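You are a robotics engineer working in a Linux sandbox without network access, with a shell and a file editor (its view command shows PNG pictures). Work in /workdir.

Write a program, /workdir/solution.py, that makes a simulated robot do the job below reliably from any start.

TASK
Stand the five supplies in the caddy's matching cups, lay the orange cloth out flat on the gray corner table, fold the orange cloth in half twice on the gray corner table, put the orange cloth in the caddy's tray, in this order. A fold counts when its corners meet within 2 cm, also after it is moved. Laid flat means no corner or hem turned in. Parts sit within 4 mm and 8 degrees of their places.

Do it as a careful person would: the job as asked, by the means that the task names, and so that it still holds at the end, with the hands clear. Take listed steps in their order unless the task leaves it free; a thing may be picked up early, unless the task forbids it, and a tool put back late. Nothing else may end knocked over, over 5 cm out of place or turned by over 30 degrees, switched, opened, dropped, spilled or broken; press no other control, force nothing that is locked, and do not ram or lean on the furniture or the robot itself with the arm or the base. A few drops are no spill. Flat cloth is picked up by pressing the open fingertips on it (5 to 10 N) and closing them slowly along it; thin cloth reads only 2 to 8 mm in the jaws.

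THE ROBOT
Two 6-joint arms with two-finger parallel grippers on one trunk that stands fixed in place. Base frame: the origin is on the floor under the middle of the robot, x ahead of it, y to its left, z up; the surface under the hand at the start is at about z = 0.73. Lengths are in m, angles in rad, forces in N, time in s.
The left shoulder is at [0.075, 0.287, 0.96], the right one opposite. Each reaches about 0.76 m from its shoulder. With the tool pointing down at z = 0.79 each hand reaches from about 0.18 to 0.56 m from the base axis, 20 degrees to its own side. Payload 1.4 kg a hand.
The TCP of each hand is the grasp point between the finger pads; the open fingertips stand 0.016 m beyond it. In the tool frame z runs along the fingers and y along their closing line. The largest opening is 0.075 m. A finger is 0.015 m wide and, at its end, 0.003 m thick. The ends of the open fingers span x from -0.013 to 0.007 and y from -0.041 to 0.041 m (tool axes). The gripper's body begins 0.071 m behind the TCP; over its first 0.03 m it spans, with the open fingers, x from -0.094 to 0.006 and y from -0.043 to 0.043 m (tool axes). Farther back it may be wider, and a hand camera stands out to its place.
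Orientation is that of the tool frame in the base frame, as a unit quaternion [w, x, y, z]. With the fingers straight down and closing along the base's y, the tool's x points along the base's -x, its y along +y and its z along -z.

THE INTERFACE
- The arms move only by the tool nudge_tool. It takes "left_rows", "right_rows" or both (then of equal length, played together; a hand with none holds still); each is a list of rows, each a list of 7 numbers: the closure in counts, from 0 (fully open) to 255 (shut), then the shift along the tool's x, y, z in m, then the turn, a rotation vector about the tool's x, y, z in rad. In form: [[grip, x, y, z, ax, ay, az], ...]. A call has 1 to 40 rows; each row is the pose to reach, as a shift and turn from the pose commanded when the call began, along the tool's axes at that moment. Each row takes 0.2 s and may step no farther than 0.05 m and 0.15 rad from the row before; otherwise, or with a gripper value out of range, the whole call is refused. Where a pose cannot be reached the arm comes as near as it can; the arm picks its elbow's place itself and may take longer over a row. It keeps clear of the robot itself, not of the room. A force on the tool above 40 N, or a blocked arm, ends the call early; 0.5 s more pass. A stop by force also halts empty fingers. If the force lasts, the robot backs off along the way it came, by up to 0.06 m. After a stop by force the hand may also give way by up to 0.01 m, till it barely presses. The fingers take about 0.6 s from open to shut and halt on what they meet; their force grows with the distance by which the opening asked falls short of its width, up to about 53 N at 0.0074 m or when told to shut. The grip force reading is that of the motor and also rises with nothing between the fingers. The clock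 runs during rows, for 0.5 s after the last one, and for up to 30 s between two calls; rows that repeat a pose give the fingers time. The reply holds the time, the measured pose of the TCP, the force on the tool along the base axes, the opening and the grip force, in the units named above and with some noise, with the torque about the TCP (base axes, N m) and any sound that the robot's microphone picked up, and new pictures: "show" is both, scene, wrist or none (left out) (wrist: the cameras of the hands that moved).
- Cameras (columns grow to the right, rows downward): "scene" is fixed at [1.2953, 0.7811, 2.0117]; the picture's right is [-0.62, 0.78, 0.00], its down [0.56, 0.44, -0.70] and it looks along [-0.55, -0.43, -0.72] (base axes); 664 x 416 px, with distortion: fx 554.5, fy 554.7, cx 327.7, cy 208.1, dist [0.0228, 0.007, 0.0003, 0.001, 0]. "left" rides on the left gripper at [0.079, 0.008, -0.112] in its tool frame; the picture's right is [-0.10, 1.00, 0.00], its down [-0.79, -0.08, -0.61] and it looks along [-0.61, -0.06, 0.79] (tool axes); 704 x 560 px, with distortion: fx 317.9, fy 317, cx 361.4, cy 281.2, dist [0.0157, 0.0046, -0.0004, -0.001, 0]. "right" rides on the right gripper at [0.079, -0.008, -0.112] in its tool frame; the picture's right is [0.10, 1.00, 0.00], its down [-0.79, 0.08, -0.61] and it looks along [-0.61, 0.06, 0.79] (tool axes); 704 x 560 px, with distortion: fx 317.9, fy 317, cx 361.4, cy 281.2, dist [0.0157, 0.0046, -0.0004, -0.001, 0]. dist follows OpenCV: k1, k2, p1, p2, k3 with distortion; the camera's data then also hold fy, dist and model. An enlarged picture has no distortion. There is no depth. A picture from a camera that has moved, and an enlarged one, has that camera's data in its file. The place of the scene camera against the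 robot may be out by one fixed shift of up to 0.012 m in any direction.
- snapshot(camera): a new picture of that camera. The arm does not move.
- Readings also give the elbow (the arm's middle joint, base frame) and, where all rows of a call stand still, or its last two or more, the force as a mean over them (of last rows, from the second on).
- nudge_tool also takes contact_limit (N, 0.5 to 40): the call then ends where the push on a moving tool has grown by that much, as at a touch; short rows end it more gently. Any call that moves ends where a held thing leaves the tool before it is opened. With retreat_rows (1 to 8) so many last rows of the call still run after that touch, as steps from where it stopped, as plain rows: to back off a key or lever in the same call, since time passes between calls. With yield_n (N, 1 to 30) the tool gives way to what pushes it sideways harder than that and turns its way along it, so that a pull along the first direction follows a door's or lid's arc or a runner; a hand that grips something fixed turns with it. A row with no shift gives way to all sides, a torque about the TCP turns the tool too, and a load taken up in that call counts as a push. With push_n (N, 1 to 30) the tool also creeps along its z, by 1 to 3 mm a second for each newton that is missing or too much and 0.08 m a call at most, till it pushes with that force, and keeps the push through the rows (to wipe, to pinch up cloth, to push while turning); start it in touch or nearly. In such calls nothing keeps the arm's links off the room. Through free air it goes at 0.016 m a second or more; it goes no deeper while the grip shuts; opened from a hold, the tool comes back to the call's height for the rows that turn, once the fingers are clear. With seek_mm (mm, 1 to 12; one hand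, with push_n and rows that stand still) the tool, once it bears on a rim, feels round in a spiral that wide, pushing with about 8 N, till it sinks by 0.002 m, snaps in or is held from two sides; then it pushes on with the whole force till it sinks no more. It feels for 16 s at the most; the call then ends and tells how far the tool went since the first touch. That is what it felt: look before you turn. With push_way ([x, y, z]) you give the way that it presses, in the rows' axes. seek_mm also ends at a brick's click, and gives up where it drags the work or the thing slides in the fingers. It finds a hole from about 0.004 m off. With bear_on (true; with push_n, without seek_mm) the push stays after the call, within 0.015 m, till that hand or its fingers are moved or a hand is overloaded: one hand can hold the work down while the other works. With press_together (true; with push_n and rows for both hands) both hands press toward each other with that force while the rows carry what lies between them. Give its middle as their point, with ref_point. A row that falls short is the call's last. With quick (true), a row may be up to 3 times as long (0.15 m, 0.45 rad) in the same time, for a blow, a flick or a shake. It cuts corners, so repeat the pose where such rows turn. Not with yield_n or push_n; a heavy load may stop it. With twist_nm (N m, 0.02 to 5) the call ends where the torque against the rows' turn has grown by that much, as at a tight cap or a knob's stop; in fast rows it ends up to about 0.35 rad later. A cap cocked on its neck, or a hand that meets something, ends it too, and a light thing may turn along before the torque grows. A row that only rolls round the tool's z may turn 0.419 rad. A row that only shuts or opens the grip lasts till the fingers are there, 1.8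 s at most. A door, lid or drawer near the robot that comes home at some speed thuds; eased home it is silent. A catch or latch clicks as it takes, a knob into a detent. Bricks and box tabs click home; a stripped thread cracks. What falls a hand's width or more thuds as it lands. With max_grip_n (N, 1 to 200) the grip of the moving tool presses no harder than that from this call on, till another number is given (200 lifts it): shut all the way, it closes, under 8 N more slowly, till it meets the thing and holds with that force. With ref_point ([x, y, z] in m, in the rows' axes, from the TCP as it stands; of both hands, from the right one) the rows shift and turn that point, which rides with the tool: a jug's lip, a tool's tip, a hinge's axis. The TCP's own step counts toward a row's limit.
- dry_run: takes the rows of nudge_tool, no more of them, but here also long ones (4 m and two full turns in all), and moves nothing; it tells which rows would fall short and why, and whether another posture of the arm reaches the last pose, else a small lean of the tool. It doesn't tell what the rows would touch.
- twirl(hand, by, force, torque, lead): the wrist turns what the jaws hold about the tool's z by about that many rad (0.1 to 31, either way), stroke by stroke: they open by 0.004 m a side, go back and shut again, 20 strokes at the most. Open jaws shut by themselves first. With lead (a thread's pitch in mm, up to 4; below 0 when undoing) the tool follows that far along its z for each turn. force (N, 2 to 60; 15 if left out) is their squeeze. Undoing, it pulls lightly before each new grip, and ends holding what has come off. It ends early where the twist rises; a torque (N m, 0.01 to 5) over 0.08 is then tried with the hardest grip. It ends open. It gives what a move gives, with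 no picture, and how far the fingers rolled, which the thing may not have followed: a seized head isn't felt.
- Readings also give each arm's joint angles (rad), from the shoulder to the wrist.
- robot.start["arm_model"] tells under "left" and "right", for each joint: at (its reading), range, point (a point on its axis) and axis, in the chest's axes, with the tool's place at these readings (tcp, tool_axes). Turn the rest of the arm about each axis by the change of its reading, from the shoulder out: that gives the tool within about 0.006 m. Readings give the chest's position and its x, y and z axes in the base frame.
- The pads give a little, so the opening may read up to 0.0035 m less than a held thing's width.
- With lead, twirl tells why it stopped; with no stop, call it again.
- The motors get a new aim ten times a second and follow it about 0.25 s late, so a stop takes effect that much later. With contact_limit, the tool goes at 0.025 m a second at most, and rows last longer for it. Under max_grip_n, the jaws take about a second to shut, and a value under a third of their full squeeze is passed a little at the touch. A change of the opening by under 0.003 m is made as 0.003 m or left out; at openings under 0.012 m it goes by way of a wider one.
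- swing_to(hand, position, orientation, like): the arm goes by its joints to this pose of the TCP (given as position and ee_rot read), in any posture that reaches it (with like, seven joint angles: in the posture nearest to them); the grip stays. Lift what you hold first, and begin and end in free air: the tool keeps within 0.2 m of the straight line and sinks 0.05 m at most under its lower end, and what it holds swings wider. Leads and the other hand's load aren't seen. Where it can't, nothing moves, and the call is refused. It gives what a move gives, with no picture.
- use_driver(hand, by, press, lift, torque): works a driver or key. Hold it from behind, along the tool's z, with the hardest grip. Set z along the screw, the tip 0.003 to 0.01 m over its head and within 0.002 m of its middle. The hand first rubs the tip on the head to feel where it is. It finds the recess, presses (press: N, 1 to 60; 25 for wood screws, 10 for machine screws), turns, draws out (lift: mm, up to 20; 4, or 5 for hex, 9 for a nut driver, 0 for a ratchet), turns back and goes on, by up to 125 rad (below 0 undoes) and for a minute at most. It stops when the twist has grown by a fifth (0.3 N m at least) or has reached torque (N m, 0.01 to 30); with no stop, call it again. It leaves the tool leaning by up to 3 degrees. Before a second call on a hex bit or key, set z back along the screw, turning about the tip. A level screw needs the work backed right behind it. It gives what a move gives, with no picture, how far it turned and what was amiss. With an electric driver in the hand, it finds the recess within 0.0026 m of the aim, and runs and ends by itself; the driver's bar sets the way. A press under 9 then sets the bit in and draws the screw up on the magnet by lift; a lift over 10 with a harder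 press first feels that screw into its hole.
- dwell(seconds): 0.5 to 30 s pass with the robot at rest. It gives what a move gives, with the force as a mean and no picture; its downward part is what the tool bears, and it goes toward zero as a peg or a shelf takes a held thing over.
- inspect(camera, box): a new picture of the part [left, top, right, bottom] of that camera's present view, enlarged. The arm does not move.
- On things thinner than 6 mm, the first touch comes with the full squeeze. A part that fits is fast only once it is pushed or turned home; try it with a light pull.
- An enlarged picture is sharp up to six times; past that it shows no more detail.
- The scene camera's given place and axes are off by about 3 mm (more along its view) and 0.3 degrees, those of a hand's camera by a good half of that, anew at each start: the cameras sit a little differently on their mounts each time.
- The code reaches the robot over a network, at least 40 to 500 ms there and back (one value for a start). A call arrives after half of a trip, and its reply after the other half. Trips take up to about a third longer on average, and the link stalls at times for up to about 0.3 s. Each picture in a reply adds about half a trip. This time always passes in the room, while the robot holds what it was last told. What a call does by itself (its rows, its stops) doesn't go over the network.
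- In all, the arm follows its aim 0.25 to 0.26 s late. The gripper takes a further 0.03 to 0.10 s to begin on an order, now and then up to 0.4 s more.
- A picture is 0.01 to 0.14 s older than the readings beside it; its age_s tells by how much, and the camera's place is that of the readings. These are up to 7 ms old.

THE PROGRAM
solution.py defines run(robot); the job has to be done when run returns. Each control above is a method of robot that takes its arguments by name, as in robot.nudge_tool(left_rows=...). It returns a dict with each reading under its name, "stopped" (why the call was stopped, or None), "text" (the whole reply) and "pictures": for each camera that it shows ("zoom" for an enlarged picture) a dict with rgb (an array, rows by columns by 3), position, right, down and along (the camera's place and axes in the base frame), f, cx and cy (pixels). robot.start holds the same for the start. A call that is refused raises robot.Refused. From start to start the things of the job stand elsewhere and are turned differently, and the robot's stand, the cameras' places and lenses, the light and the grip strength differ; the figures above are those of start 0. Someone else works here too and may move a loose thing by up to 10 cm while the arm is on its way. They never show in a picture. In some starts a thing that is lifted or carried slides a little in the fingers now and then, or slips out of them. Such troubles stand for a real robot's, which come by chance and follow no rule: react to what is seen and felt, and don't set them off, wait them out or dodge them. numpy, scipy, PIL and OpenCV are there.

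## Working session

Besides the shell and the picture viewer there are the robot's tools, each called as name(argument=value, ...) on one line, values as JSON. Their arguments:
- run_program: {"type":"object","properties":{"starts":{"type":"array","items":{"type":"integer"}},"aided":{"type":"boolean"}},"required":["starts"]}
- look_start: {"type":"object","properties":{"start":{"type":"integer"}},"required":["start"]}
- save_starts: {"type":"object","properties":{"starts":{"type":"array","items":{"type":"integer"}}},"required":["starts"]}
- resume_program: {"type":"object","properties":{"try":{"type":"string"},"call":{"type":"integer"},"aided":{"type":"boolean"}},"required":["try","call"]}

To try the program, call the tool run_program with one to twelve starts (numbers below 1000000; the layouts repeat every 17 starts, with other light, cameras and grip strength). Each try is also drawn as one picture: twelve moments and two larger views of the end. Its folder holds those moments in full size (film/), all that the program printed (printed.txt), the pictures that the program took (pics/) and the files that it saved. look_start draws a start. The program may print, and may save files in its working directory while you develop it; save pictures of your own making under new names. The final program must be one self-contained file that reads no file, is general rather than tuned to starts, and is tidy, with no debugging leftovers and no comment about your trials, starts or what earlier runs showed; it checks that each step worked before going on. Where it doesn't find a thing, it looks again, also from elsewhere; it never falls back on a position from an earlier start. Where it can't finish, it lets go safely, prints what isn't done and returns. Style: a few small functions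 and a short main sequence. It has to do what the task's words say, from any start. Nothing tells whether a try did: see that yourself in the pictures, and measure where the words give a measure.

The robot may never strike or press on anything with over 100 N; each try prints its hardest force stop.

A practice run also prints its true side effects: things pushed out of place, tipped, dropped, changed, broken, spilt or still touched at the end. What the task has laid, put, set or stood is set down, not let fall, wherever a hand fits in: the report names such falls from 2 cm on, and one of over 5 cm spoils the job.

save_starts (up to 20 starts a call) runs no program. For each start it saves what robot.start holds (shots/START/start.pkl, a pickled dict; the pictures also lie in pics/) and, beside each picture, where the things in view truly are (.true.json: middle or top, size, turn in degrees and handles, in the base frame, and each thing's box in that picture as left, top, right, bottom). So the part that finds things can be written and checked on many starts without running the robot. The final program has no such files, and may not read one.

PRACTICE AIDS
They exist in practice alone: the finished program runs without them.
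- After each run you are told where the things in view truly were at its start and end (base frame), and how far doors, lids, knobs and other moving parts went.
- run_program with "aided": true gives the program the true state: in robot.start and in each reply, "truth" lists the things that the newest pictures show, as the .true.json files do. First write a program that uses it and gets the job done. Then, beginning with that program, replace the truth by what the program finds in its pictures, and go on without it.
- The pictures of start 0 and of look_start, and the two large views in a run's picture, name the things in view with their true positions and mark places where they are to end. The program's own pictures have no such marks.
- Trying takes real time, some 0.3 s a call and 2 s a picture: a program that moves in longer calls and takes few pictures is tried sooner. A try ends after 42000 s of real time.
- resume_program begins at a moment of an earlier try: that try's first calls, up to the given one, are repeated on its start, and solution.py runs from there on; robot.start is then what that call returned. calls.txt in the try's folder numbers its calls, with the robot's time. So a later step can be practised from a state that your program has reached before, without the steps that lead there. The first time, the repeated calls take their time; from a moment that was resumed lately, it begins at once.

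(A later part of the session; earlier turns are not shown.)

```bash
cd /workdir; cat dev/base23.py dev/exp23.py dev/dbg.py dev/sup.py
```

```text
def flat_axes(yaw,slope,swing,s): return turn(yaw*UP)@turn([0,slope,0])@turn(s*swing*UP)@np.array([[0,0,1],[-s,0,0],[0,-s,0]])
def flat_tip(s,opening): return np.array([.005,s*(opening/2+.003),FINGERTIP])
def flat_at(room,arm,point,height,yaw,slope,swing,s,opening=.002):
    for ds,more in sorted(itertools.product((0,.1,-.1,.2,-.2,.3),np.arange(-.91,.92,.07)),key=lambda o:3*abs(o[0])+abs(o[1])):
        if not .5<slope+more<1.65: continue
        axes=flat_axes(yaw,slope+more,swing+ds,s); pose=level(point,TABLE+height)-axes@flat_tip(s,opening),axes; x,_,z=(pose[0]+np.array([CAMERA,[0,0,-.15]])@axes.T).T
        if ((x>.205)|(z>.9)).all() and room.gap(raised(pose,.003))>0 and arm.reaches(pose,.05): DBG['g'+arm.side[0]]=round(np.degrees(slope+more)),round(np.degrees(swing+ds)); return pose
    log('no flat pose',arm.side,mm(point[:2]),mm(height)); raise Failed('flat')
def truth_now(): 
    t=tr(DBG['r'],'orange cloth'); return np.array(t['own_corners']) if t else None
def edge_spot(view,ends,out,inset):
    ahead=unit(ends[1]-ends[0]); e=[corner_in(view,c,unit(out+k*ahead)) for c,k in zip(ends,(-1,1))]; seen=all(c is not None for c in e); e=e if seen else ends
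    mid=level((e[0]+e[1])/2,TABLE+.003); ahead=unit(level(e[1]-e[0],0)); out=unit(out-(out@ahead)*ahead); u=np.r_[-.045:-.024:.005,.025:.046:.005]
    grid=mid+u[:,None,None]*ahead+np.arange(-.04,.05,.001)[:,None]*out; edge=np.median(orange_at(view,grid).sum(1))*.001-.04
    DBG['note'].append((mm(norm(e[0]-e[1])) if seen else None,mm(edge))); return mid+(np.clip(edge,-.03,.03)-inset)*out
class Fold:
    def __init__(s,rig,cloth,n):
        s.rig,s.n,s.arms,s.room=rig,n,(rig.right,rig.left),Room(rig,.05); C=cloth.corners; s.ahead=unit(C[1]-C[0]+C[2]-C[3]); v=np.cross(UP,s.ahead); s.yaw=heading_of(s.ahead)
        s.ends,s.outs=((C[0],C[1]),(C[3],C[2])),(-v,v); s.senses=(1,1 if n==1 else -1); s.insets=(.018,.018) if n==1 else(.021,.019); s.tilts=(.3,.3) if n==1 else(.6,.6)
        s.spots=[(a+b)/2-.018*o for (a,b),o in zip(s.ends,s.outs)]; s.axes=[s.stand(i,s.spots[i],0,.01)[1] for i in(0,1)]; s.drawn=0
    def stand(s,i,point,height,twist):
        for t in twist,.16,.46,1.2:
            with contextlib.suppress(Failed): return stance(s.room,s.arms[i],point,s.yaw+s.senses[i]*np.pi/2,s.tilts[i],height,t)
        raise Failed('stand')
    def move(s,stops,**k): mv(s.rig,dict(zip(s.arms,map(list,zip(*stops)))),**k)
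    def hover(s,heights,I=(0,1)):
        for i in I: s.arms[i].opening=.04
        mv(s.rig,{s.arms[i]:[s.stand(i,s.spots[i]-.08*s.axes[i][:,2],h,.01) for h in heights] for i in I},step=.04)
    def aim(s,i):
        DBG['note']=[]; (a,b),d=s.ends[i],s.drawn*s.ahead; s.spots[i]=edge_spot(s.rig.look(s.arms[i]),(a+d,b-d),s.outs[i],s.insets[i]); return DBG['note'][0]
    def nip(s,I,opening,force):
        rig=s.rig; arms=[s.arms[i] for i in I]; note=[s.aim(i) for i in I]; above=lambda h:{s.arms[i]:tip_at(s.spots[i],s.axes[i],h) for i in I}; go=lambda hs,**k:mv(rig,{a:[above(h)[a] for h in hs] for a in arms},**k)
        for a in arms: a.opening=opening
        go((.035,.018),step=.02); rig.settle(above(.014),.0025,4); go((0,),step=.004)
        for _ in range(3):
            rig.press(arms,force); note+=[[round(a.push) for a in arms],[mm((fingertip(s.arms[i].pose)-level(s.spots[i],TABLE))@turn(s.yaw*UP)) for i in I]]
            r=rig.set_fingers(arms,0,1,max_grip_n=25); note.append(m1([a.width for a in arms]))
            if not r['stopped']: rig.press(arms,-force); break
            note.append('STOP')
            for a in arms: a.opening=max(a.width-.004,0)
        rig.set_fingers(arms,0,2,max_grip_n=200); s.drawn=.012; rig.look(s.arms[1]); T=truth_now(); rig.look(s.arms[0]); T=truth_now() if T is None else T
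        s.moved=((T-s.T0)@turn(s.yaw*UP))[[1,2,0,3] if s.n==1 else [0,1,3,2]]; log(' nip',''.join('RL'[i] for i in I),mm(opening),*note,'drawn',mm(s.moved[:,0]),mm(s.moved[:,1]))
    def rise(s,i,height):
        a=s.arms[i]; target=tip_at(fingertip(a.pose),s.axes[i],height); mv(s.rig,{a:[target]},step=.012); s.rig.settle({a:target},.005,1)
    def good(s):
        total=s.moved[[0,2],0]-s.moved[[1,3],0]; return (total>.024).all() and (total<.056).all()
    def undo(s,opening):
        rig=s.rig; rig.press(s.arms,8); rig.set_fingers(s.arms,opening+.004,8); rig.press(s.arms,-8); s.move([[raised(a.pose,.035) for a in s.arms]],step=.012); s.drawn=0; s.hover((.07,))
        rig.look(s.arms[0]); T=truth_now(); log(' undone',mm((T-s.T0)@s.ahead))
    def pinch(s,tries):
        s.hover((.19,.07)); s.rig.look(s.arms[0]); s.T0=truth_now(); log(' tilts',[round(np.degrees(np.arcsin(-a[2,0]))) for a in s.axes],'twist',[round(np.degrees(np.arcsin(a[:,0]@s.ahead))) for a in s.axes],'yaw %.0f'%np.degrees(s.yaw),mm(s.spots[0][:2]))
        for count,(mode,first,second) in enumerate(tries):
            if mode=='S': s.nip((0,1),first,8)
            else:
                i=int(mode=='C'); s.nip((i,),first,8)
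                if mode=='B': s.rise(0,.03)
                s.nip((1-i,),second,6)
            if s.good() or count==len(tries)-1: break
            if mode=='B': s.rise(0,0)
            s.undo(first)
    def poses(s,m,z,w,slope):
        return [flat_at(s.room,a,m+k*(s.span/2-.0005)*way(w+np.pi/2),z,w+s.twist,slope,sw,e) for a,k,sw,e in zip(s.arms,(-1,1),s.swings,s.senses)]
    def state(s,name,c,rad):
        if s.n==2: return show(s.rig,name,c)
        T=corners(s.rig,name,c,rad); log(name,[mm(T[i]-T[j]) for i,j in((1,2),(0,3))],'top',DBG['top'])
    def lay(s,end,w,slope,steep):
        rig=s.rig; tips=[fingertip(a.pose) for a in s.arms]; s.span=norm((tips[1]-tips[0])[:2]); mid=np.mean(tips,0); yaw=heading_of(tips[1]-tips[0])-np.pi/2; s.twist=0; s.room=Room(rig,.02)
        s.swings=[np.arcsin(-ax[2,0]) for ax in s.axes]; X=s.X=way(w); length=.143; hang=.178; start=end+(length+.035)*X; at=s.poses
        s.move([at(mid,.09,yaw,D(85)),at(mid,hang,yaw,D(75))]+[at(mid+t*(start-mid),hang,yaw+t*(w-yaw),D(75)+t*(steep-D(75))) for t in(.33,.67,1,1)],step=.025)
        log(' hang',DBG['gr'],DBG['gl'],'span',mm(s.span),m1([a.width for a in s.arms])); s.state('hang%d'%s.n,level(start,TABLE+.08),.2); [rig.look(a) for a in s.arms]
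        s.move([at(end+t*length*X,.01+t*(length-.024),w,slope+t*(steep-slope)) for t in(1,.57,.14,0)],step=.015); rig.settle(dict(zip(s.arms,at(end,.004,w,slope))),.004,1); s.tips=[fingertip(a.pose) for a in s.arms]
        if s.n==2: log(' low',DBG['gr'],DBG['gl']); s.state('held2',end+.07*X,.2)
    def let_go(s,w,back,rise):
        rig=s.rig; now=[(a.pose[0]+a.pose[1]@flat_tip(e,a.width),a.pose[1],e) for a,e in zip(s.arms,s.senses)]; out=lambda d,w:[(p+d*(rise*UP-s.X)-ax@flat_tip(e,w),ax) for p,ax,e in now]
        rig.play({a:a.readings_for([out(0,w*k/3)[i] for k in(1,2,3)]) for i,a in enumerate(s.arms)},w); s.move([[a.leaned(p) for a,p in zip(s.arms,out(back,w))]],step=.005)
        s.move([[a.leaned((a.pose[0]+up*UP,turn(t*YY)@a.pose[1])) for a in s.arms] for up,t in((.02,0),(.11,.3))],step=.03)
        if s.n==2: s.move([[a.leaned((level(a.pose[0],.93)+[.03,-.05*sense(a),0],hand_axes(sense(a)*.9,.4))) for a in s.arms]],step=.04)
        park(rig,*s.arms); s.state('fold%d'%s.n,np.mean(s.tips,0)+.07*s.X,.17)
def drape(rig,cloth,n,tries,end,w,slope,release):
    f=Fold(rig,cloth,n); f.pinch(tries); f.lay(end,w,D(slope),D(55)); f.let_go(*release); f.ends=[p+.145*way(0) for p in f.tips]; return f
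ORDER=(3,0,1,2)
def show(rig,name,c,R=np.eye(3)):
    C=corners(rig,name,c,.125); m=C.mean(0); m[2]=TABLE; log(name,'=%d/%d'%tuple(1e3*max(norm((a-b)[:n]) for a in C for b in C) for n in(3,2)),[mm((C[i]-m)@R) for i in ORDER],'top',DBG['top']); return C
def to_strip(rig,tries):
    for s in rig.supplies: s.done=True
    cloth=see_cloth(rig,[.5,.33]); y0=max(caddy_left(rig)+.06,.085)
    cloth=place_cloth(rig,cloth,np.array([.40,y0+.135,TABLE]),-.15,.03,'slid'); park(rig,rig.left)
    drape(rig,cloth,1,tries,np.array([.385,y0+.14,TABLE]),0,40,(.024,.025,.3))
    cloth=see_cloth(rig,[.45,y0+.14]); show_cloth(rig,cloth,'one'); spin=D(86)-cloth.yaw; arm=.079*way(cloth.yaw+np.pi/2); goal=cloth.middle-arm+turn(spin*UP)@arm
    cloth=turned(rig,cloth,goal,D(86)); show_cloth(rig,cloth,'turned')
    if cloth.sides[0]<cloth.sides[1]: raise Failed('not turned')
    goal=np.array([.38,y0+.06,TABLE])
    if not(-.25<cloth.yaw<.1 and -.025<cloth.middle[0]-goal[0]<.035 and -.015<cloth.middle[1]-goal[1]<.035): cloth=turned(rig,cloth,goal,-.05); show_cloth(rig,cloth,'turned')
    park(rig,rig.left); pairs(rig,'strip',goal); return cloth,y0
def run_cloth(robot,k):
    rig=begin(robot); one=(('A',.04,.046),('S',.04,.04))[k%4==3]; two=(('A',.04,.046),('B',.04,.046),('C',.044,.046))[k%3]; wide=(.024,.04)[k//3%2]; depth=(.024,.03)[k//6]
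    log('one',one[0],'two',two[0],'release',mm(wide),'depth',mm(depth))
    cloth,y0=to_strip(rig,[one,('A',.046,.05)]); end=np.array([.428,y0+.065,TABLE])
    drape(rig,cloth,2,[two,('A',.057,.057),('C',.075,.075)],end,0,41,(wide,.03,.15))
    cloth=see_cloth(rig,end+[.07,0,0]); show_cloth(rig,cloth,'packet'); o,a=rig.caddy
    goal=scoop_spot(rig,cloth.middle[1],D(37))
    if goal[1]-cloth.middle[1]>.01: cloth=turned(rig,cloth,goal,.05)
    c=Clamp(rig,cloth,D(37),depth,.02,200,2,'a'); w=heading_of(a[:,1]); w=min(w,max(.03,w-.2))
    c.lay(o+a@[0,-.035,0]-.068*way(w),w,FLOOR,.015,D(55),D(52)); c.let_go(.6); show(rig,'tray',o+a@[0,-.035,0])
def run(robot):
    DBG['cap']=430
    try: run_cloth(robot,START//17)
    except (TimeUp,Failed) as e: print('ended',repr(e))

# ---- dev helpers
import os,pickle,time
np.set_printoptions(suppress=True,precision=3,linewidth=200)
START=int(os.getcwd().split('start')[-1]) if 'start' in os.getcwd() else 0
DBG=dict(n=0)
def tr(r,name): return next((t for t in r.get('truth',[]) if t['name']==name),None)
def zoom(rig,c,rad,name):
    robot=rig.robot
    if 's' not in DBG: DBG['s']=robot.start['pictures']['scene'] if 'scene' in robot.start.get('pictures',{}) else robot.snapshot(camera='scene')['pictures']['scene']
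    p=DBG['s']; d=np.array(c)-p['position']; z=d@p['along']; u=np.array([p['f']*(d@p['right'])/z+p['cx'],p['f']*(d@p['down'])/z+p['cy']]); w=rad*p['f']/z
    H,W=p['rgb'].shape[:2]; u=np.clip(u,[w*1.3,w*.82],[W-1-w*1.3,H-1-w*.82])
    r=robot.inspect(camera='scene',box=[int(b) for b in(u[0]-w*1.3,u[1]-w*.82,u[0]+w*1.3,u[1]+w*.82)])
    DBG['n']+=1; cv2.imwrite('z%02d_%s.jpg'%(DBG['n'],name),r['pictures']['zoom']['rgb'][...,::-1]); return r
def keep(view,name):
    DBG['n']+=1; cv2.imwrite('z%02d_%s.jpg'%(DBG['n'],name),view.rgb[...,::-1])
def gaps(r):
    t=tr(r,'orange cloth')
    if not t: return None
    C=np.array(t['own_corners']); return [int(1e3*norm(C[i]-C[j])) for i,j in((0,1),(2,3),(1,2),(0,3),(0,2),(1,3))]
_call=Rig.play
def _logged(self,tracks,opening=None,**k):
    r=_call(self,tracks,opening,**k); k.update({a.side+'_rows':t for a,t in tracks.items()}); DBG['c']=DBG.get('c',0)+1; DBG['r']=r
    opts={a:(len(b) if a.endswith('rows') else np.round(b,2).tolist() if isinstance(b,list) else b) for a,b in k.items()}
    extra={a:b for a,b in r.items() if not a.startswith(('left','right','chest','stopped in')) and a not in('t','text','truth','pictures','stopped')}
    with open('trace.txt','a') as f:
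        print(DBG['c'],r['t'],opts,*[f"| {a.side[0]} {a.pose[0]} q{a.q.round(2)} w{a.width} F{r[a.side+'_wrist_force']}" for a in self.arms if a.side+'_rows' in k],[l for l in r['text'].split('\n') if not l.startswith(('left_','right_','chest','t:','truth')) and 'png' not in l and 'joints allow' not in l and l] or '',file=f)
    #with open('texts.txt','a') as f: print(DBG['c'],[l for l in r['text'].split('\n') if not l.startswith(('left_','right_','chest','t:','truth'))],'\n',file=f)
    if r['t']>DBG.get('cap',400): raise TimeUp()
    return r
class TimeUp(Exception): pass
Rig.play=_logged
def dump(view,tag,**k):
    d={a:b for a,b in view.__dict__.items() if a not in('maps','free','whole','rgb','arm')}
    with open('views.pkl','ab') as f: pickle.dump(dict(tag=tag,t=DBG['r']['t'],view=d|dict(arm=view.arm.__dict__),jpg=cv2.imencode('.jpg',view.rgb,[cv2.IMWRITE_JPEG_QUALITY,95])[1],whole=cv2.imencode('.png',view.whole)[1],truth=DBG['r'].get('truth'),**k),f)
NAMES=dict(white='alcohol bottle',purple='glue stick',yellow='grease jar',red='needle tube',blue='oil bottle')
mm=lambda v:np.round(np.array(v)*1e3).astype(int).tolist()
m1=lambda v:np.round(np.array(v)*1e3,1).tolist()
def log(*a):
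    with open('log.txt','a') as f: print('%.0f'%DBG['r']['t'],*[str(x).replace(', ',',') for x in a],file=f)
def wrap(name,show,owner=None):
    f=getattr(owner,name) if owner else globals()[name]
    def g(*a,**k):
        r=f(*a,**k); log(name,show(r,*a,**k)); return r
    setattr(owner,name,g) if owner else globals().__setitem__(name,g)
_look=Rig.look
def _l(self,arm):
    v=_look(self,arm); DBG['v']=v; DBG.setdefault('T',{}).update({t['name']:t for t in DBG['r'].get('truth') or []})
    dump(v,'look',state=self.state.copy(),cov=self.cov.copy(),done=[s.done for s in self.supplies],arms=[dict(a.__dict__) for a in self.arms]); return v
Rig.look=_l
_allows=Rig.allows
def _a(self,paths):
    rows={arm.side+'_rows':arm.rows(arm.readings_for(poses)) for arm,poses in paths.items()}
    try: t=self.robot.dry_run(**rows)['text']
    except self.robot.Refused as e: t='fall short refused '+str(e)
    if 'fall short' in t:
        with open('dry.txt','a') as f: print(DBG['r']['t'],[(a.side,len(p),p[-1][0]) for a,p in paths.items()],t[:130].replace('\n',' '),file=f)
    return 'fall short' not in t
Rig.allows=_a

def _reg(r,rig,s,held0,**k):
    held,c=r; place=in_room(twisted(rig.right.pose,c),held); t=DBG['T'].get(s.name); k=DBG['T'].get('green caddy'); o=''
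    if t and k:
        C=(level(k['centre'],TABLE),turn(np.radians(k['yaw'])*UP)); o=f"err{mm(place[:3]-s.in_cup(rig.caddy)[:3]-(t['centre']-s.in_cup(C)[:3]))} tilt {np.degrees(np.arccos(place[5])):.0f}/{t['tilt']}"
    return f"{s.colour} held{mm(held[:3])} {np.degrees(np.arctan2(-held[3],-held[5])):.0f} corr{mm(c[:3])} off{mm(place[:3]-s.half*place[3:]-s.in_cup(rig.caddy)[:3]+s.half*UP)} m{DBG['m']} {o}"
_fit=Supply.fit
def _f(self,*a): r=_fit(self,*a); DBG['m']=r[1].round(1).tolist(); return r
Supply.fit=_f
_steer=Landing.steer
def _s(self,*shifts): _steer(self,*shifts); DBG.setdefault('st',[]).append(('W' if len(shifts[0])==2 else '')+','.join(map(str,mm(self.off)))+'/%.0f'%self.arm.push)
Landing.steer=_s
wrap('aim',lambda r,l,h:(len(DBG.get('st',[])),DBG.pop('st',[0])[-1:]),Landing); wrap('enter',lambda r,l:(bool(r),' '.join(DBG.pop('st',[]))),Landing); wrap('rest',lambda r,l:' '.join(DBG.pop('st',[])),Landing)
wrap('regard',_reg); wrap('take',lambda r,rig,s,g,o:(s.colour,r is not None and mm(r[:3]),rig.right.width)); wrap('put',lambda r,rig,s,h,g,*a:(s.colour,g,bool(s.done)))
wrap('survey',lambda r,rig,*a:[(s.colour,s.place is not None and int(s.place[5]>.9)) for s in rig.supplies if not s.done]); wrap('check_cups',lambda r,rig:[bool(s.done) for s in rig.supplies])
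def begin(robot):
    rig=Rig(robot); rig.set_fingers(rig.arms,0); park(rig,*rig.arms)
    for arm in rig.arms: calibrate(rig,arm); park(rig,arm)
    return rig
def run_supplies(robot):
    rig=begin(robot)
    try: stand_supplies(rig)
    except Failed as e: print(e)
    park(rig,rig.right)
```

```bash
cd /workdir; cat src/a_base.py
```

```text
"""Stands five supplies in a caddy's cups, lays a cloth flat, folds it twice and puts it in the caddy's tray.

Everything is found with the hand cameras. The caddy doubles as the calibration target of both arms.
A pose is a pair (position, axes as the columns of a matrix) in the base frame.
"""
import contextlib
import copy
import itertools

import cv2
import numpy as np
from scipy.linalg import block_diag
from scipy.ndimage import gaussian_filter1d, map_coordinates
from scipy.optimize import least_squares
from scipy.spatial import ConvexHull
from scipy.spatial.transform import Rotation

TABLE = .73
TRANSIT = TABLE + .2
UP = np.array([0., 0., 1.])
FULL_OPENING = .075
FINGERTIP = .016
CAMERA = np.array([.079, 0, -.112])
HUES = dict(red=(2, 14, .3), yellow=(52, 12, .4), green=(125, 38, .15),  # hue, spread, least saturation
            teal=(186, 17, .2), blue=(218, 16, .3), purple=(266, 24, .25))


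class Failed(Exception):
    """A step did not work."""


# ---------------------------------------------------------------- geometry

def turn(vector):
    return Rotation.from_rotvec(vector).as_matrix()


def turn_of(matrix):
    return Rotation.from_matrix(matrix).as_rotvec()


def norm(v):
    return np.linalg.norm(v, axis=-1)


def unit(v):
    return v / (norm(v)[..., None] + 1e-12)


def way(heading):
    return np.array([np.cos(heading), np.sin(heading), 0.])


def heading_of(v):
    return np.arctan2(v[1], v[0])


def level(point, z):
    return np.array([point[0], point[1], z])


def hand_axes(heading, tilt=0.):
    """Tool axes with the fingers down, leaning toward `heading` by `tilt`, and the camera behind them."""
    return turn(heading * UP) @ np.diag([-1., 1., -1.]) @ turn([0, -tilt, 0])


def frame_of(axis, side):
    """Axes with z along `axis` and y as near to `side` as can be."""
    x = unit(np.cross(side, axis))
    return np.transpose([x, np.cross(unit(axis), x), unit(axis)])


def raised(pose, by):
    return pose[0] + by * UP, pose[1]


def twisted(pose, twist):
    return pose[0] + twist[:3], turn(twist[3:]) @ pose[1]


def between(a, b, share):
    return a[0] + share * (b[0] - a[0]), a[1] @ turn(share * turn_of(a[1].T @ b[1]))


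def apart(a, b):
    """How far two poses differ, a turn of 1 rad counting as 6 cm."""
    return norm(a[0] - b[0]) + .06 * norm(turn_of(a[1].T @ b[1]))


def lever(point, pivot):
    """Maps a small shift and turn about `pivot` to the twist that it gives at `point`."""
    return np.block([[np.eye(3), np.cross(point - pivot, np.eye(3))], [np.zeros((3, 3)), np.eye(3)]])


def cross_entropy(score, mean, cov, floor, rounds, count=600):
    """Maximises score(samples, round) by refitting a Gaussian to its best samples."""
    rng = np.random.default_rng(0)
    for step in range(rounds):
        samples = rng.multivariate_normal(mean, cov, count)
        best = samples[np.argsort(-score(samples, step))[:count // 25]]
        mean, cov = best.mean(0), 1.5 * np.cov(best.T) + np.diag(np.square(floor))
    return mean


# ---------------------------------------------------------------- the robot

def box(x, y, z):
    return np.array(list(itertools.product(x, y, z)))


def hand_parts(opening):
    """The corners of the hand's convex parts in the tool frame: fingertips, finger roots, plate, motors and camera."""
    knuckle = box((-.035, .007), (0, .008), [-.012])
    tip = np.r_[box((-.013, .005), (0, .003), [FINGERTIP]), knuckle]
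    root = np.r_[knuckle, box((-.098, .007), (0, .025), (-.05, -.06))]
    return [(part + [0, opening / 2, 0]) * [1, side, 1] for part in (tip, root) for side in (1, -1)] + [
        box((-.098, .007), (-.045, .045), (-.061, -.1)), box((-.11, .02), (-.065, .065), (-.13, -.22)),
        np.r_[CAMERA + box((-.012, .012), (-.02, .02), (-.012, .012)), box([0], (-.02, .02), (-.085, -.125))]]


class Arm:
    """One arm: its kinematics, its latest readings and how far these are from the truth."""
    JOINTS = [0, 1, 3, 4, 5, 6]
    MASSES = np.array([1.4, 1., .45, .4, .7])
    SAG = np.array([0, .4, .4, 8, 13, 0]) * 1e-3
    STIFFNESS = np.array([80, 80, 80, 20, 10, 10])
    BACKLASH = np.array([1.7, .4, 0, .3, .5, .8]) * 1e-3

    def __init__(self, side, start, errors):
        model, chest = start['arm_model'][side], np.array(start['chest position'])
        self.side, self.errors = side, errors
        self.zero, self.limits, points, axes = (np.array(model[k])[self.JOINTS] for k in ('at', 'range', 'point', 'axis'))
        self.points, self.axes = points + chest, unit(axes)
        self.tool = model['tcp'] + chest, Rotation.from_matrix(np.transpose(model['tool_axes'])).as_matrix()
        self.limits[2, 0] = .38  # keeps the elbow from straightening
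        self.shoulder, self.opening = self.points[0], FULL_OPENING
        self.q, self.last_way = self.zero, np.zeros(6)
        self.read(start)

    def read(self, reply):
        q = np.array(reply[self.side + '_joint angles'])[self.JOINTS]
        self.last_way = np.where(abs(q - self.q) > .002, np.sign(q - self.q), self.last_way)
        self.q, self.width, self.push = q, reply[self.side + '_width'], reply[self.side + '_wrist_force'][2]
        w, *xyz = reply[self.side + '_ee_rot']
        self.reading = np.array(reply[self.side + '_position']), Rotation.from_quat([*xyz, w]).as_matrix()

    def chain(self, q):
        """The tool's pose, and a point on and the direction of each joint's axis."""
        axes, shift, points, lines = np.eye(3), np.zeros(3), [], []
        for line, point, angle in zip(self.axes, self.points, q - self.zero):
            points.append(axes @ point + shift)
            lines.append(axes @ line)
            axes = axes @ cv2.Rodrigues(line * angle)[0]
            shift = points[-1] - axes @ point
        return (axes @ self.tool[0] + shift, axes @ self.tool[1]), np.array(points), np.array(lines)

    def solve(self, pose, q=None, margin=.07):
        """Joint angles that reach the pose (near q, if that is given), or None."""
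        if q is None:
            swing = heading_of(pose[0] - self.shoulder) - heading_of(self.tool[0] - self.shoulder)
            q = np.r_[self.zero[0] + swing * self.axes[0, 2], .6, 1.4, 1., self.zero[4], 0]
        for _ in range(25):
            (p, axes), points, lines = self.chain(q)
            miss = np.r_[pose[0] - p, cv2.Rodrigues(pose[1] @ axes.T)[0].ravel()]
            if abs(miss).max() < 5e-4:
                return q
            jacobian = np.c_[np.cross(lines, p - points), lines]
            step = np.linalg.solve(jacobian @ jacobian.T + 2e-4 * np.eye(6), jacobian @ miss)
            q = np.clip(q + step * min(1, .6 / abs(step).max()), self.limits[:, 0] + margin, self.limits[:, 1] - margin)
        return None

    def reaches(self, pose, margin=.1):
        """Whether the tool can truly be brought to the pose, with the joints so far from their ends."""
        q = self.solve(pose, margin=0)
        return q is not None and self.solve(twisted(pose, -self.error_at(q)), q, margin) is not None

    def leaned(self, pose):
        """The pose with the fingers swung outward just enough to be in reach."""
        axis = np.cross(way(heading_of(pose[0] - self.shoulder)), UP)
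        options = ((pose[0], turn(angle * axis) @ pose[1]) for angle in np.arange(0, 1, .1))
        return next((option for option in options if self.reaches(option, .12)), pose)

    def route(self, pose, height):
        """Poses that lead straight up to `height`, across as the joints would go, and straight down to the pose."""
        ends = [[self.leaned((level(p, max(p[2], z)), axes)) for z in (min(p[2] + .04, height), height)] for p, axes in (self.pose, pose)]
        a, b = (self.solve(end[1], margin=0) for end in ends)
        across = [] if a is None or b is None else [self.chain(a + share * (b - a))[0] for share in (.25, .5, .75)]
        stops = ends[0] + [self.leaned((level(p, max(p[2], height)), axes)) for p, axes in across] + ends[1][::-1] + [pose]
        return [b for a, b in zip([self.pose] + stops, stops) if apart(a, b) > .001] or [pose]

    def reading_after(self, turns):
        """What the reading will be once the joints have turned by so much."""
        (p, axes), (q, turned) = self.chain(self.q)[0], self.chain(self.q + turns)[0]
        return self.reading[0] + q - p, turned @ axes.T @ self.reading[1]

    def straining(self, force):
        """The reading to aim for so that the soft joints push on what the fingertips touch with this force."""
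        (p, axes), points, lines = self.chain(self.q)
        return self.reading_after(np.cross(lines, p + FINGERTIP * axes[:, 2] - points) @ force / self.STIFFNESS)

    def steering(self, point, shift):
        """The reading that shifts a point riding with the hand: by the wrist alone if only x and y are given,
        and never by the elbow, which moves in jerks."""
        _, points, lines = self.chain(self.q)
        used = [0, 0, 0, 1, 1, 0] if len(shift) == 2 else [1, 1, 0, 1, 0, 0]
        return self.reading_after(shift @ np.linalg.pinv(np.cross(lines, point - points)[:, :len(shift)] * np.c_[used]))

    def shapes(self):
        p, axes = self.pose
        return [p + part @ axes.T for part in hand_parts(self.width)]

    def error_model(self, q):
        """The twist from read to true pose is known + gain @ errors (joint offsets, then the arm's seat)."""
        (p, axes), points, lines = self.chain(q)
        jacobian = np.c_[np.cross(lines, p - points), lines].T
        centres = np.array([points[1:3].mean(0), points[2:4].mean(0), points[4], points[5], p + axes @ [-.03, 0, -.09]])
        load = [(np.cross(centres[max(j - 1, 0):] - points[j], -9.81 * UP) @ lines[j]) @ self.MASSES[max(j - 1, 0):]
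                for j in range(6)]
        return jacobian @ (self.SAG * load - self.BACKLASH * self.last_way), np.c_[jacobian, lever(p, self.shoulder)]

    def error_at(self, q):
        known, gain = self.error_model(q)
        return known + gain @ self.errors

    @property
    def pose(self):
        return twisted(self.reading, self.error_at(self.q))

    def readings_for(self, poses):
        """What the readings will be when the tool truly is at these poses."""
        q, result = self.q, []
        for pose in poses:
            solved = self.solve(twisted(pose, -self.error_at(q)), q, 0)
            q = q if solved is None else solved
            result.append(twisted(pose, -self.error_at(q)))
        return result

    def rows(self, readings, opening=None):
        """The rows that lead through these readings while the fingers go evenly to the opening."""
        (p, axes), rows, spin = self.reading, [], np.zeros(3)
        openings = np.linspace(self.opening, self.opening if opening is None else opening, len(readings) + 1)[1:]
        for (position, turned), self.opening in zip(readings, openings):
            short = turn_of(axes.T @ turned)
            spin = min(short, short - 2 * np.pi * unit(short), key=lambda v: norm(v - spin))
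            rows.append(np.r_[255 * np.clip(1 - self.opening / FULL_OPENING, 0, 1), (position - p) @ axes, spin].tolist())
        return rows


class Rig:
    """Both arms and one Kalman filter for the caddy's place (x, y, yaw) and the arms' errors."""
    ARM_SPREAD = [.012, .012, .012, .04, .04, .045, .015, .01, .006, .012, .018, .012]

    def __init__(self, robot):
        self.robot, self.supplies, self.soft = robot, new_supplies(), np.zeros((0, 3))
        self.state = np.zeros(27)
        self.cov = np.diag(np.r_[.02, .02, .1, self.ARM_SPREAD, self.ARM_SPREAD]) ** 2
        self.slots = dict(left=slice(3, 15), right=slice(15, 27))
        self.left, self.right = self.arms = [Arm(side, robot.start, self.state[slot]) for side, slot in self.slots.items()]
        for arm in self.arms:  # the tool's position, unlike its axes, is read to some millimetres
            self.update(self.gain(arm, arm.error_model(arm.q)[1])[:3], np.zeros(3), np.eye(3) * .006 ** 2)

    def gain(self, arm, part):
        whole = np.zeros((6, 27))
        whole[:, self.slots[arm.side]] = part
        return whole

    def update(self, gain, surprise, noise):
        blend = self.cov @ gain.T @ np.linalg.inv(gain @ self.cov @ gain.T + noise)
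        self.state += blend @ surprise
        self.cov -= blend @ gain @ self.cov
        return gain @ blend @ surprise

    @property
    def caddy(self):
        return level(self.state, TABLE), turn(self.state[2] * UP)

    def play(self, tracks, opening=None, **options):
        """One call that takes each arm through its list of readings."""
        reply = self.robot.nudge_tool(**{arm.side + '_rows': arm.rows(track, opening) for arm, track in tracks.items()}, **options)
        for arm in self.arms:
            arm.read(reply)
        return reply

    def move(self, paths, step=.035, **options):
        """Takes each arm through its list of poses, all in step. Returns why that was cut short, or None."""
        marks = {arm: [arm.reading] + arm.readings_for(poses) for arm, poses in paths.items()}
        tracks = {arm: [] for arm in paths}
        for legs in zip(*(zip(m, m[1:]) for m in marks.values())):
            count = 1 + int(max(max(norm(b[0] - a[0]) / step, norm(turn_of(a[1].T @ b[1])) / .12) for a, b in legs))
            for arm, (a, b) in zip(paths, legs):
                tracks[arm] += [between(a, b, (k + 1) / count) for k in range(count)]
        for first in range(0, len(tracks[arm]), 26):
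            part = {arm: track[first:first + 26] for arm, track in tracks.items()}
            stopped = self.play(part, **options)['stopped']
            if stopped or any(norm(arm.reading[0] - track[-1][0]) > .03 for arm, track in part.items()):
                return stopped or 'fell short'

    def allows(self, paths):
        """Whether the robot would follow the paths without coming too near to itself."""
        rows = {arm.side + '_rows': arm.rows(arm.readings_for(poses)) for arm, poses in paths.items()}
        try:
            return 'fall short' not in self.robot.dry_run(**rows)['text']
        except self.robot.Refused:
            return False

    def settle(self, targets, within=.002, tries=4):
        """Repeats small moves till the soft arms have truly arrived."""
        for _ in range(tries):
            off = {arm: [pose] for arm, pose in targets.items() if apart(arm.pose, pose) > within}
            if off:
                self.move(off, step=.02)

    def press(self, arms, force):
        """Bears down with so many newtons more; with None, takes off whatever push the arms now have."""
        aims = {arm: arm.straining(UP * (max(arm.push, 0) if force is None else -force)) for arm in arms}
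        return self.play({arm: [between(arm.reading, aims[arm], k / 4) for k in (1, 2, 3, 4)] for arm in arms})

    def set_fingers(self, arms, opening, rows=1, **options):
        return self.play({arm: [arm.reading] * rows for arm in arms}, opening, **options)

    def look(self, arm):
        return View(arm, self.play({arm: [arm.reading]}, show='wrist')['pictures'][arm.side])


class View:
    """A hand camera's picture, undistorted, with the hand's pose and a mask of what the hand leaves free."""

    def __init__(self, arm, picture):
        self.arm, self.reading, self.error = arm, arm.reading, arm.error_model(arm.q)
        self.correction = np.zeros(6)
        p, axes = arm.reading
        self.mount = (picture['position'] - p) @ axes, axes.T @ np.transpose([picture[k] for k in ('right', 'down', 'along')])
        self.lens = np.array([[picture['f'], 0, picture['cx'] - .5],
                              [0, picture.get('fy', picture['f']), picture['cy'] - .5], [0, 0, 1]])
        self.rgb, self.whole = (cv2.undistort(image, self.lens, np.array(picture.get('dist', [0.] * 5)))
                               for image in (picture['rgb'], np.ones(picture['rgb'].shape[:2], np.uint8)))
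        self.hand = [self.pixels(part) for part in hand_parts(arm.width)[:5]]
        self.free, self.maps = self.without([]).free, {}

    def without(self, shapes, hand=True):
        """The same view with these convex sets of points masked out, and its own hand too unless told otherwise."""
        view, free = copy.copy(self), self.whole.copy()
        ahead = self.pose[1] @ self.mount[1][:, 2]
        for pixels in hand * self.hand + [self.project(points) for points in shapes if ((points - self.eye) @ ahead).min() > .02]:
            cv2.fillConvexPoly(free, cv2.convexHull(pixels.round().astype(np.int32)), 0)
        view.free, view.maps = cv2.erode(free, np.ones((5, 5), np.uint8), borderValue=0), {}
        return view

    @property
    def pose(self):
        return twisted(self.reading, self.error[0] + self.error[1] @ self.arm.errors + self.correction)

    @property
    def eye(self):
        p, axes = self.pose
        return p + axes @ self.mount[0]

    def pixels(self, local):
        seen = (local - self.mount[0]) @ self.mount[1] @ self.lens.T
        return seen[..., :2] / np.maximum(seen[..., 2:], .01)

    def project(self, points):
        p, axes = self.pose
        return self.pixels((points - p) @ axes)

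    def ground(self, pixels, z=TABLE):
        """Where the pixels' rays meet the level plane at height z."""
        rays = np.c_[pixels, np.ones(len(pixels))] @ (self.pose[1] @ self.mount[1] @ np.linalg.inv(self.lens)).T
        return self.eye + rays * (z - self.eye[2]) / np.minimum(rays[:, 2:], -.05)

    def colour(self, name):
        """How surely each pixel has the named colour, from 0 to 1."""
        if name not in self.maps:
            smooth = cv2.GaussianBlur(self.rgb, (0, 0), .7).astype(np.float32) / 255
            h, s, v = cv2.split(cv2.cvtColor(smooth, cv2.COLOR_RGB2HSV))
            if name == 'white':
                pale = v * (1 - 1.5 * s)
                share = np.clip(2.5 * pale / np.median(pale[(s < .25) & (v > .25)]) - 2.6, 0, 1)
            elif name == 'orange':  # its saturation, with the table taken as neutral gray
                h, s, v = cv2.split(cv2.cvtColor(smooth / np.median(smooth[(s < .25) & (v > .25)], 0), cv2.COLOR_RGB2HSV))
                share = s * (abs(h - 27) < 13) * (v > .65)
            else:
                hue, spread, saturation = HUES[name]
                share = np.exp(-(((h - hue + 180) % 360 - 180) / spread) ** 4)
                share *= np.clip((s - saturation) / .2, 0, 1) * np.clip(v / .08 - .5, 0, 1)
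            self.maps[name] = share
        return self.maps[name] * self.free

    def layers(self, name, blur):
        """Red, green, blue and the share of the named colour or of a white label on it, blurred."""
        if (name, blur) not in self.maps:
            share = self.colour(name)
            share = np.maximum(share, .8 * self.colour('white') * cv2.dilate(share, np.ones((41, 41), np.uint8)))
            self.maps[name, blur] = cv2.GaussianBlur(np.float32(np.dstack([self.rgb, share])), (0, 0), .8 * blur)
        return self.maps[name, blur]


def sample(image, pixels):
    return map_coordinates(image, np.moveaxis(pixels[..., ::-1], -1, 0), order=1)


def plane(z, cell, low=(.1, -.9), high=(.9, .75)):
    """A grid of points on a level plane; its rows run along x."""
    x, y = np.meshgrid(np.arange(low[0], high[0], cell), np.arange(low[1], high[1], cell), indexing='ij')
    return np.stack([x, y, np.full_like(x, z)], -1)


def look_at(point, heading, tilt, distance, lead=.28):
    """The pose from which the point is seen `lead` rad ahead of the fingers' direction."""
    axes = hand_axes(heading, tilt)
    return point - axes @ (CAMERA + distance * np.array([-np.sin(lead), 0, np.cos(lead)])), axes


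# ---------------------------------------------------------------- the caddy

CUPS = dict(blue=(.0915, .0125), red=(.057, .010), yellow=(.012, .023), purple=(-.0375, .0145), white=(-.084, .020))
CUP_ROW, RIM, FLOOR = .102, .024, .004
PLATE, TRAY_END = (.107, .135), .065
CONTRAST = dict(green=(-.5, 1, -.5), blue=(0, -.7, 1), red=(1, -1, 0), yellow=(1, 0, -.3),
                purple=(.5, -.7, .7), white=(.5, 0, .5))


def caddy_outline(eye):
    """Points, tangents and colours of the caddy's silhouette and cup rims seen from `eye`, all in its own frame."""
    (x, y), found = PLATE, []
    corners = np.array([(-x, -y, 0), (x, -y, 0), (x, TRAY_END, 0), (x, y, 0), (-x, y, 0), (-x, TRAY_END, 0), (-x, -y, 0)])
    for a, b, height in zip(corners, corners[1:], (RIM, RIM, FLOOR, FLOOR, FLOOR, RIM)):
        along = unit(b - a)
        facing = (eye - a) @ np.cross(along, UP) > 0
        for point in a + np.arange(.015, norm(b - a) - .01, .008)[:, None] * along:
            if not (facing and point[1] == -y and abs(point[0]) < .07):  # the label breaks this edge
                found.append((point + UP * (.0015 if facing else height - .0005), along, 'green'))
    for name, (x, radius) in CUPS.items():
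        for out in map(way, np.arange(20) * np.pi / 10):
            found.append(([x, CUP_ROW, RIM - .0005] + out * (radius + .0011), np.cross(UP, out), name))
    return map(np.array, zip(*found))


def search_caddy(view):
    """The caddy's rough x, y and yaw by matching its plan against the view, and how well that matches."""
    cell = .005
    grid = plane(TABLE + .015, cell)
    pixels = view.project(grid)
    layers = [2 * view.colour('green') - view.free, sum(view.colour(name) for name in CUPS if name != 'white')]
    seen = np.float32([sample(layer, pixels) for layer in layers])
    patch, results = plane(0, cell, (-.2, -.2), (.2025, .2025)), []
    for yaw in np.arange(-np.pi, np.pi, .07):
        x, y, _ = np.moveaxis(patch @ turn(yaw * UP), -1, 0)
        outside = np.maximum(abs(x) - PLATE[0], abs(y) - PLATE[1])
        cups = np.any([np.hypot(x - at, y - CUP_ROW) < radius + .008 for at, radius in CUPS.values()], 0)
        plan = np.float32([(outside < 0) * ~cups * 1. - (outside > 0) * (outside < .025), 3. * cups])
        match = sum(cv2.filter2D(a, -1, b, borderType=cv2.BORDER_CONSTANT) for a, b in zip(seen, plan))
        results.append((match.max() / (outside < 0).sum(), *grid.reshape(-1, 3)[match.argmax(), :2], yaw))
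    return max(results)


def fit_caddy(view, caddy, cov):
    """The twist of the hand that lays the caddy's outline on the picture, and its covariance; or None."""
    origin, axes = caddy
    p, hand = view.pose
    points, tangents, names = caddy_outline((view.eye - origin) @ axes)
    points, tangents, edge = points @ axes.T + origin, tangents @ axes.T, names == 'green'

    def seen(places, twists):
        return view.pixels((places - p - twists[..., None, :3]) @ turn(twists[..., 3:]) @ hand)

    across = .006 * np.cross(tangents[edge], UP)

    def overlap(twists, step):
        blur = lambda image: cv2.GaussianBlur(image, (0, 0), max(6 - step, 1.5))
        green = blur(view.colour('green') - .5 * view.free)
        total = (sample(green, seen(points[edge] - across, twists)) - sample(green, seen(points[edge] + across, twists))).sum(1)
        for name in CUPS:
            total += sample(blur(view.colour(name)), seen(points[names == name], twists)).sum(1) * (.6 if name == 'white' else 2)
        return total - .5 * (twists @ np.linalg.inv(cov) * twists).sum(1)

    twist = cross_entropy(overlap, np.zeros(6), cov, [.0007] * 3 + [.002] * 3, 8)
    weights, prior = np.array([CONTRAST[name] for name in names]), np.linalg.cholesky(np.linalg.inv(4 * cov)).T
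    for reach in 6, 4, 3, 2.5:
        at = seen(points, twist)
        along = unit(seen(points + 1e-4 * tangents, twist) - at)
        targets, normals, ok = trace(view, at, along, reach, weights, ~edge)

        def misses(x):
            return ((seen(points, x) - targets) * normals).sum(1)[ok]

        fit = least_squares(lambda x: np.r_[misses(x), .5 * prior @ x], twist, loss='cauchy', f_scale=max(.4, reach / 8), x_scale=.01)
        twist = fit.x
    good = abs(misses(twist)) < 1.2
    visible = sample(view.free, at) > .9
    if good.sum() < max(30, .45 * visible.sum()) or (~edge[ok] & good).sum() < .17 * (visible & ~edge).sum() - 4:
        return None
    return twist, .6 ** 2 * np.linalg.inv(fit.jac.T @ fit.jac)


def trace(view, at, along, reach, weights=None, ridge=None):
    """Looks across each point of an outline for any edge nearby, or for a falling edge or a ridge of weighted colours."""
    normals = along[:, ::-1] * [-1, 1]
    offsets = np.arange(-reach - 4, reach + 4.01, .125)
    line = at[:, None] + normals[:, None] * offsets[:, None]
    image = view.rgb.astype(np.float32)
    values = sum(cv2.remap(image, np.float32(line + k * along[:, None]), None, cv2.INTER_CUBIC) for k in (-1, 0, 1)) / 3
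    slope, bend = 8 * gaussian_filter1d(values, 7, 1, 1), 64 * gaussian_filter1d(values, 10, 1, 2)
    strength = norm(slope) if weights is None else -(np.where(ridge[:, None, None], bend, slope) * weights[:, None]).sum(2)
    strength = strength[:, 32:-32]
    best = strength.argmax(1)
    ok = (strength.max(1) > 3) & (best > 0) & (best < strength.shape[1] - 1) & (sample(view.free, line).min(1) > 0)
    return at + normals * offsets[32 + best, None], normals, ok


def sight_caddy(rig, views, in_front=()):
    """Refines the filter and the views' own poses by the caddy in them, searching the first anew if that has moved."""
    noise = np.diag([.001] * 3 + [.0025] * 3) ** 2
    place, cov = rig.state[:3], rig.cov.copy()
    in_front = [*in_front, *(s.surface(s.in_cup(rig.caddy)) for s in rig.supplies if s.done)]
    for anew in (False, True) if place.any() else (True,):
        if anew:
            match, *place = search_caddy(views[0])
            if match < .3:
                return False
            cov[:3], cov[:, :3] = 0, 0
            cov[:3, :3] = np.diag([.012, .012, .07]) ** 2
        origin, sightings = level(place, TABLE), []
        for view in views:
            gain = rig.gain(view.arm, view.error[1])
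            gain[:, :3] = -lever(view.pose[0], origin)[:, [0, 1, 5]]
            expected = gain @ cov @ gain.T + noise
            clear = view.without(in_front + [shape for other in rig.arms if other is not view.arm for shape in other.shapes()])
            fit = fit_caddy(clear, (origin, turn(place[2] * UP)), expected + 4 * noise)
            if fit and (anew or fit[0] @ np.linalg.solve(expected + fit[1], fit[0]) < 40):
                sightings.append((view, gain, fit[0], noise + fit[1]))
        if sightings:
            seen, gains, twists, noises = zip(*sightings)
            rig.state[:3], rig.cov = place, cov
            explained = rig.update(np.concatenate(gains), np.concatenate(twists), block_diag(*noises))
            for view, correction in zip(seen, twists - explained.reshape(-1, 6)):
                view.correction = correction
            return True
    return False


def visit(rig, arm, poses):
    """Takes the arm to the first of the poses that it can reach; tells whether there was one."""
    for pose in poses:
        path = arm.reaches(pose, .07) and {arm: arm.route(pose, TRANSIT)}
        if path and rig.allows(path):
            rig.move(path, step=.045)
            return True
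    return False


def park(rig, *arms):
    """Raises the hands and takes them to their own sides."""
    homes = {arm: (np.array([.28, 1.4 * arm.shoulder[1], 1.02]), hand_axes(0)) for arm in arms}
    rig.move({arm: [arm.leaned((level(arm.pose[0], max(arm.pose[0][2], .96)), arm.pose[1])), homes[arm]] for arm in arms}, step=.045)


def calibrate(rig, arm):
    """Views the caddy from several sides, till its place and this arm's errors are known."""
    sightings = 0
    for swing, tilt, shift in (0, .2, 0), (.9, .15, .15), (-.9, .15, -.15), (0, .6, .3), (.5, .45, -.3), (-.5, .45, 0), (0, 0, 0):
        point = rig.caddy[0] if rig.state[:3].any() else np.array([.42, -.18 + shift, TABLE])
        heading = heading_of(point - arm.shoulder)
        if visit(rig, arm, (look_at(point, heading + swing * less, tilt + more, .37)
                            for less in (1, .6) for more in (0, .2, -.2, -.4, .4))):
            sightings += sight_caddy(rig, [rig.look(arm)])
        if sightings == 4:
            return
    if sightings < 2:
        raise Failed('the caddy was not found')
```

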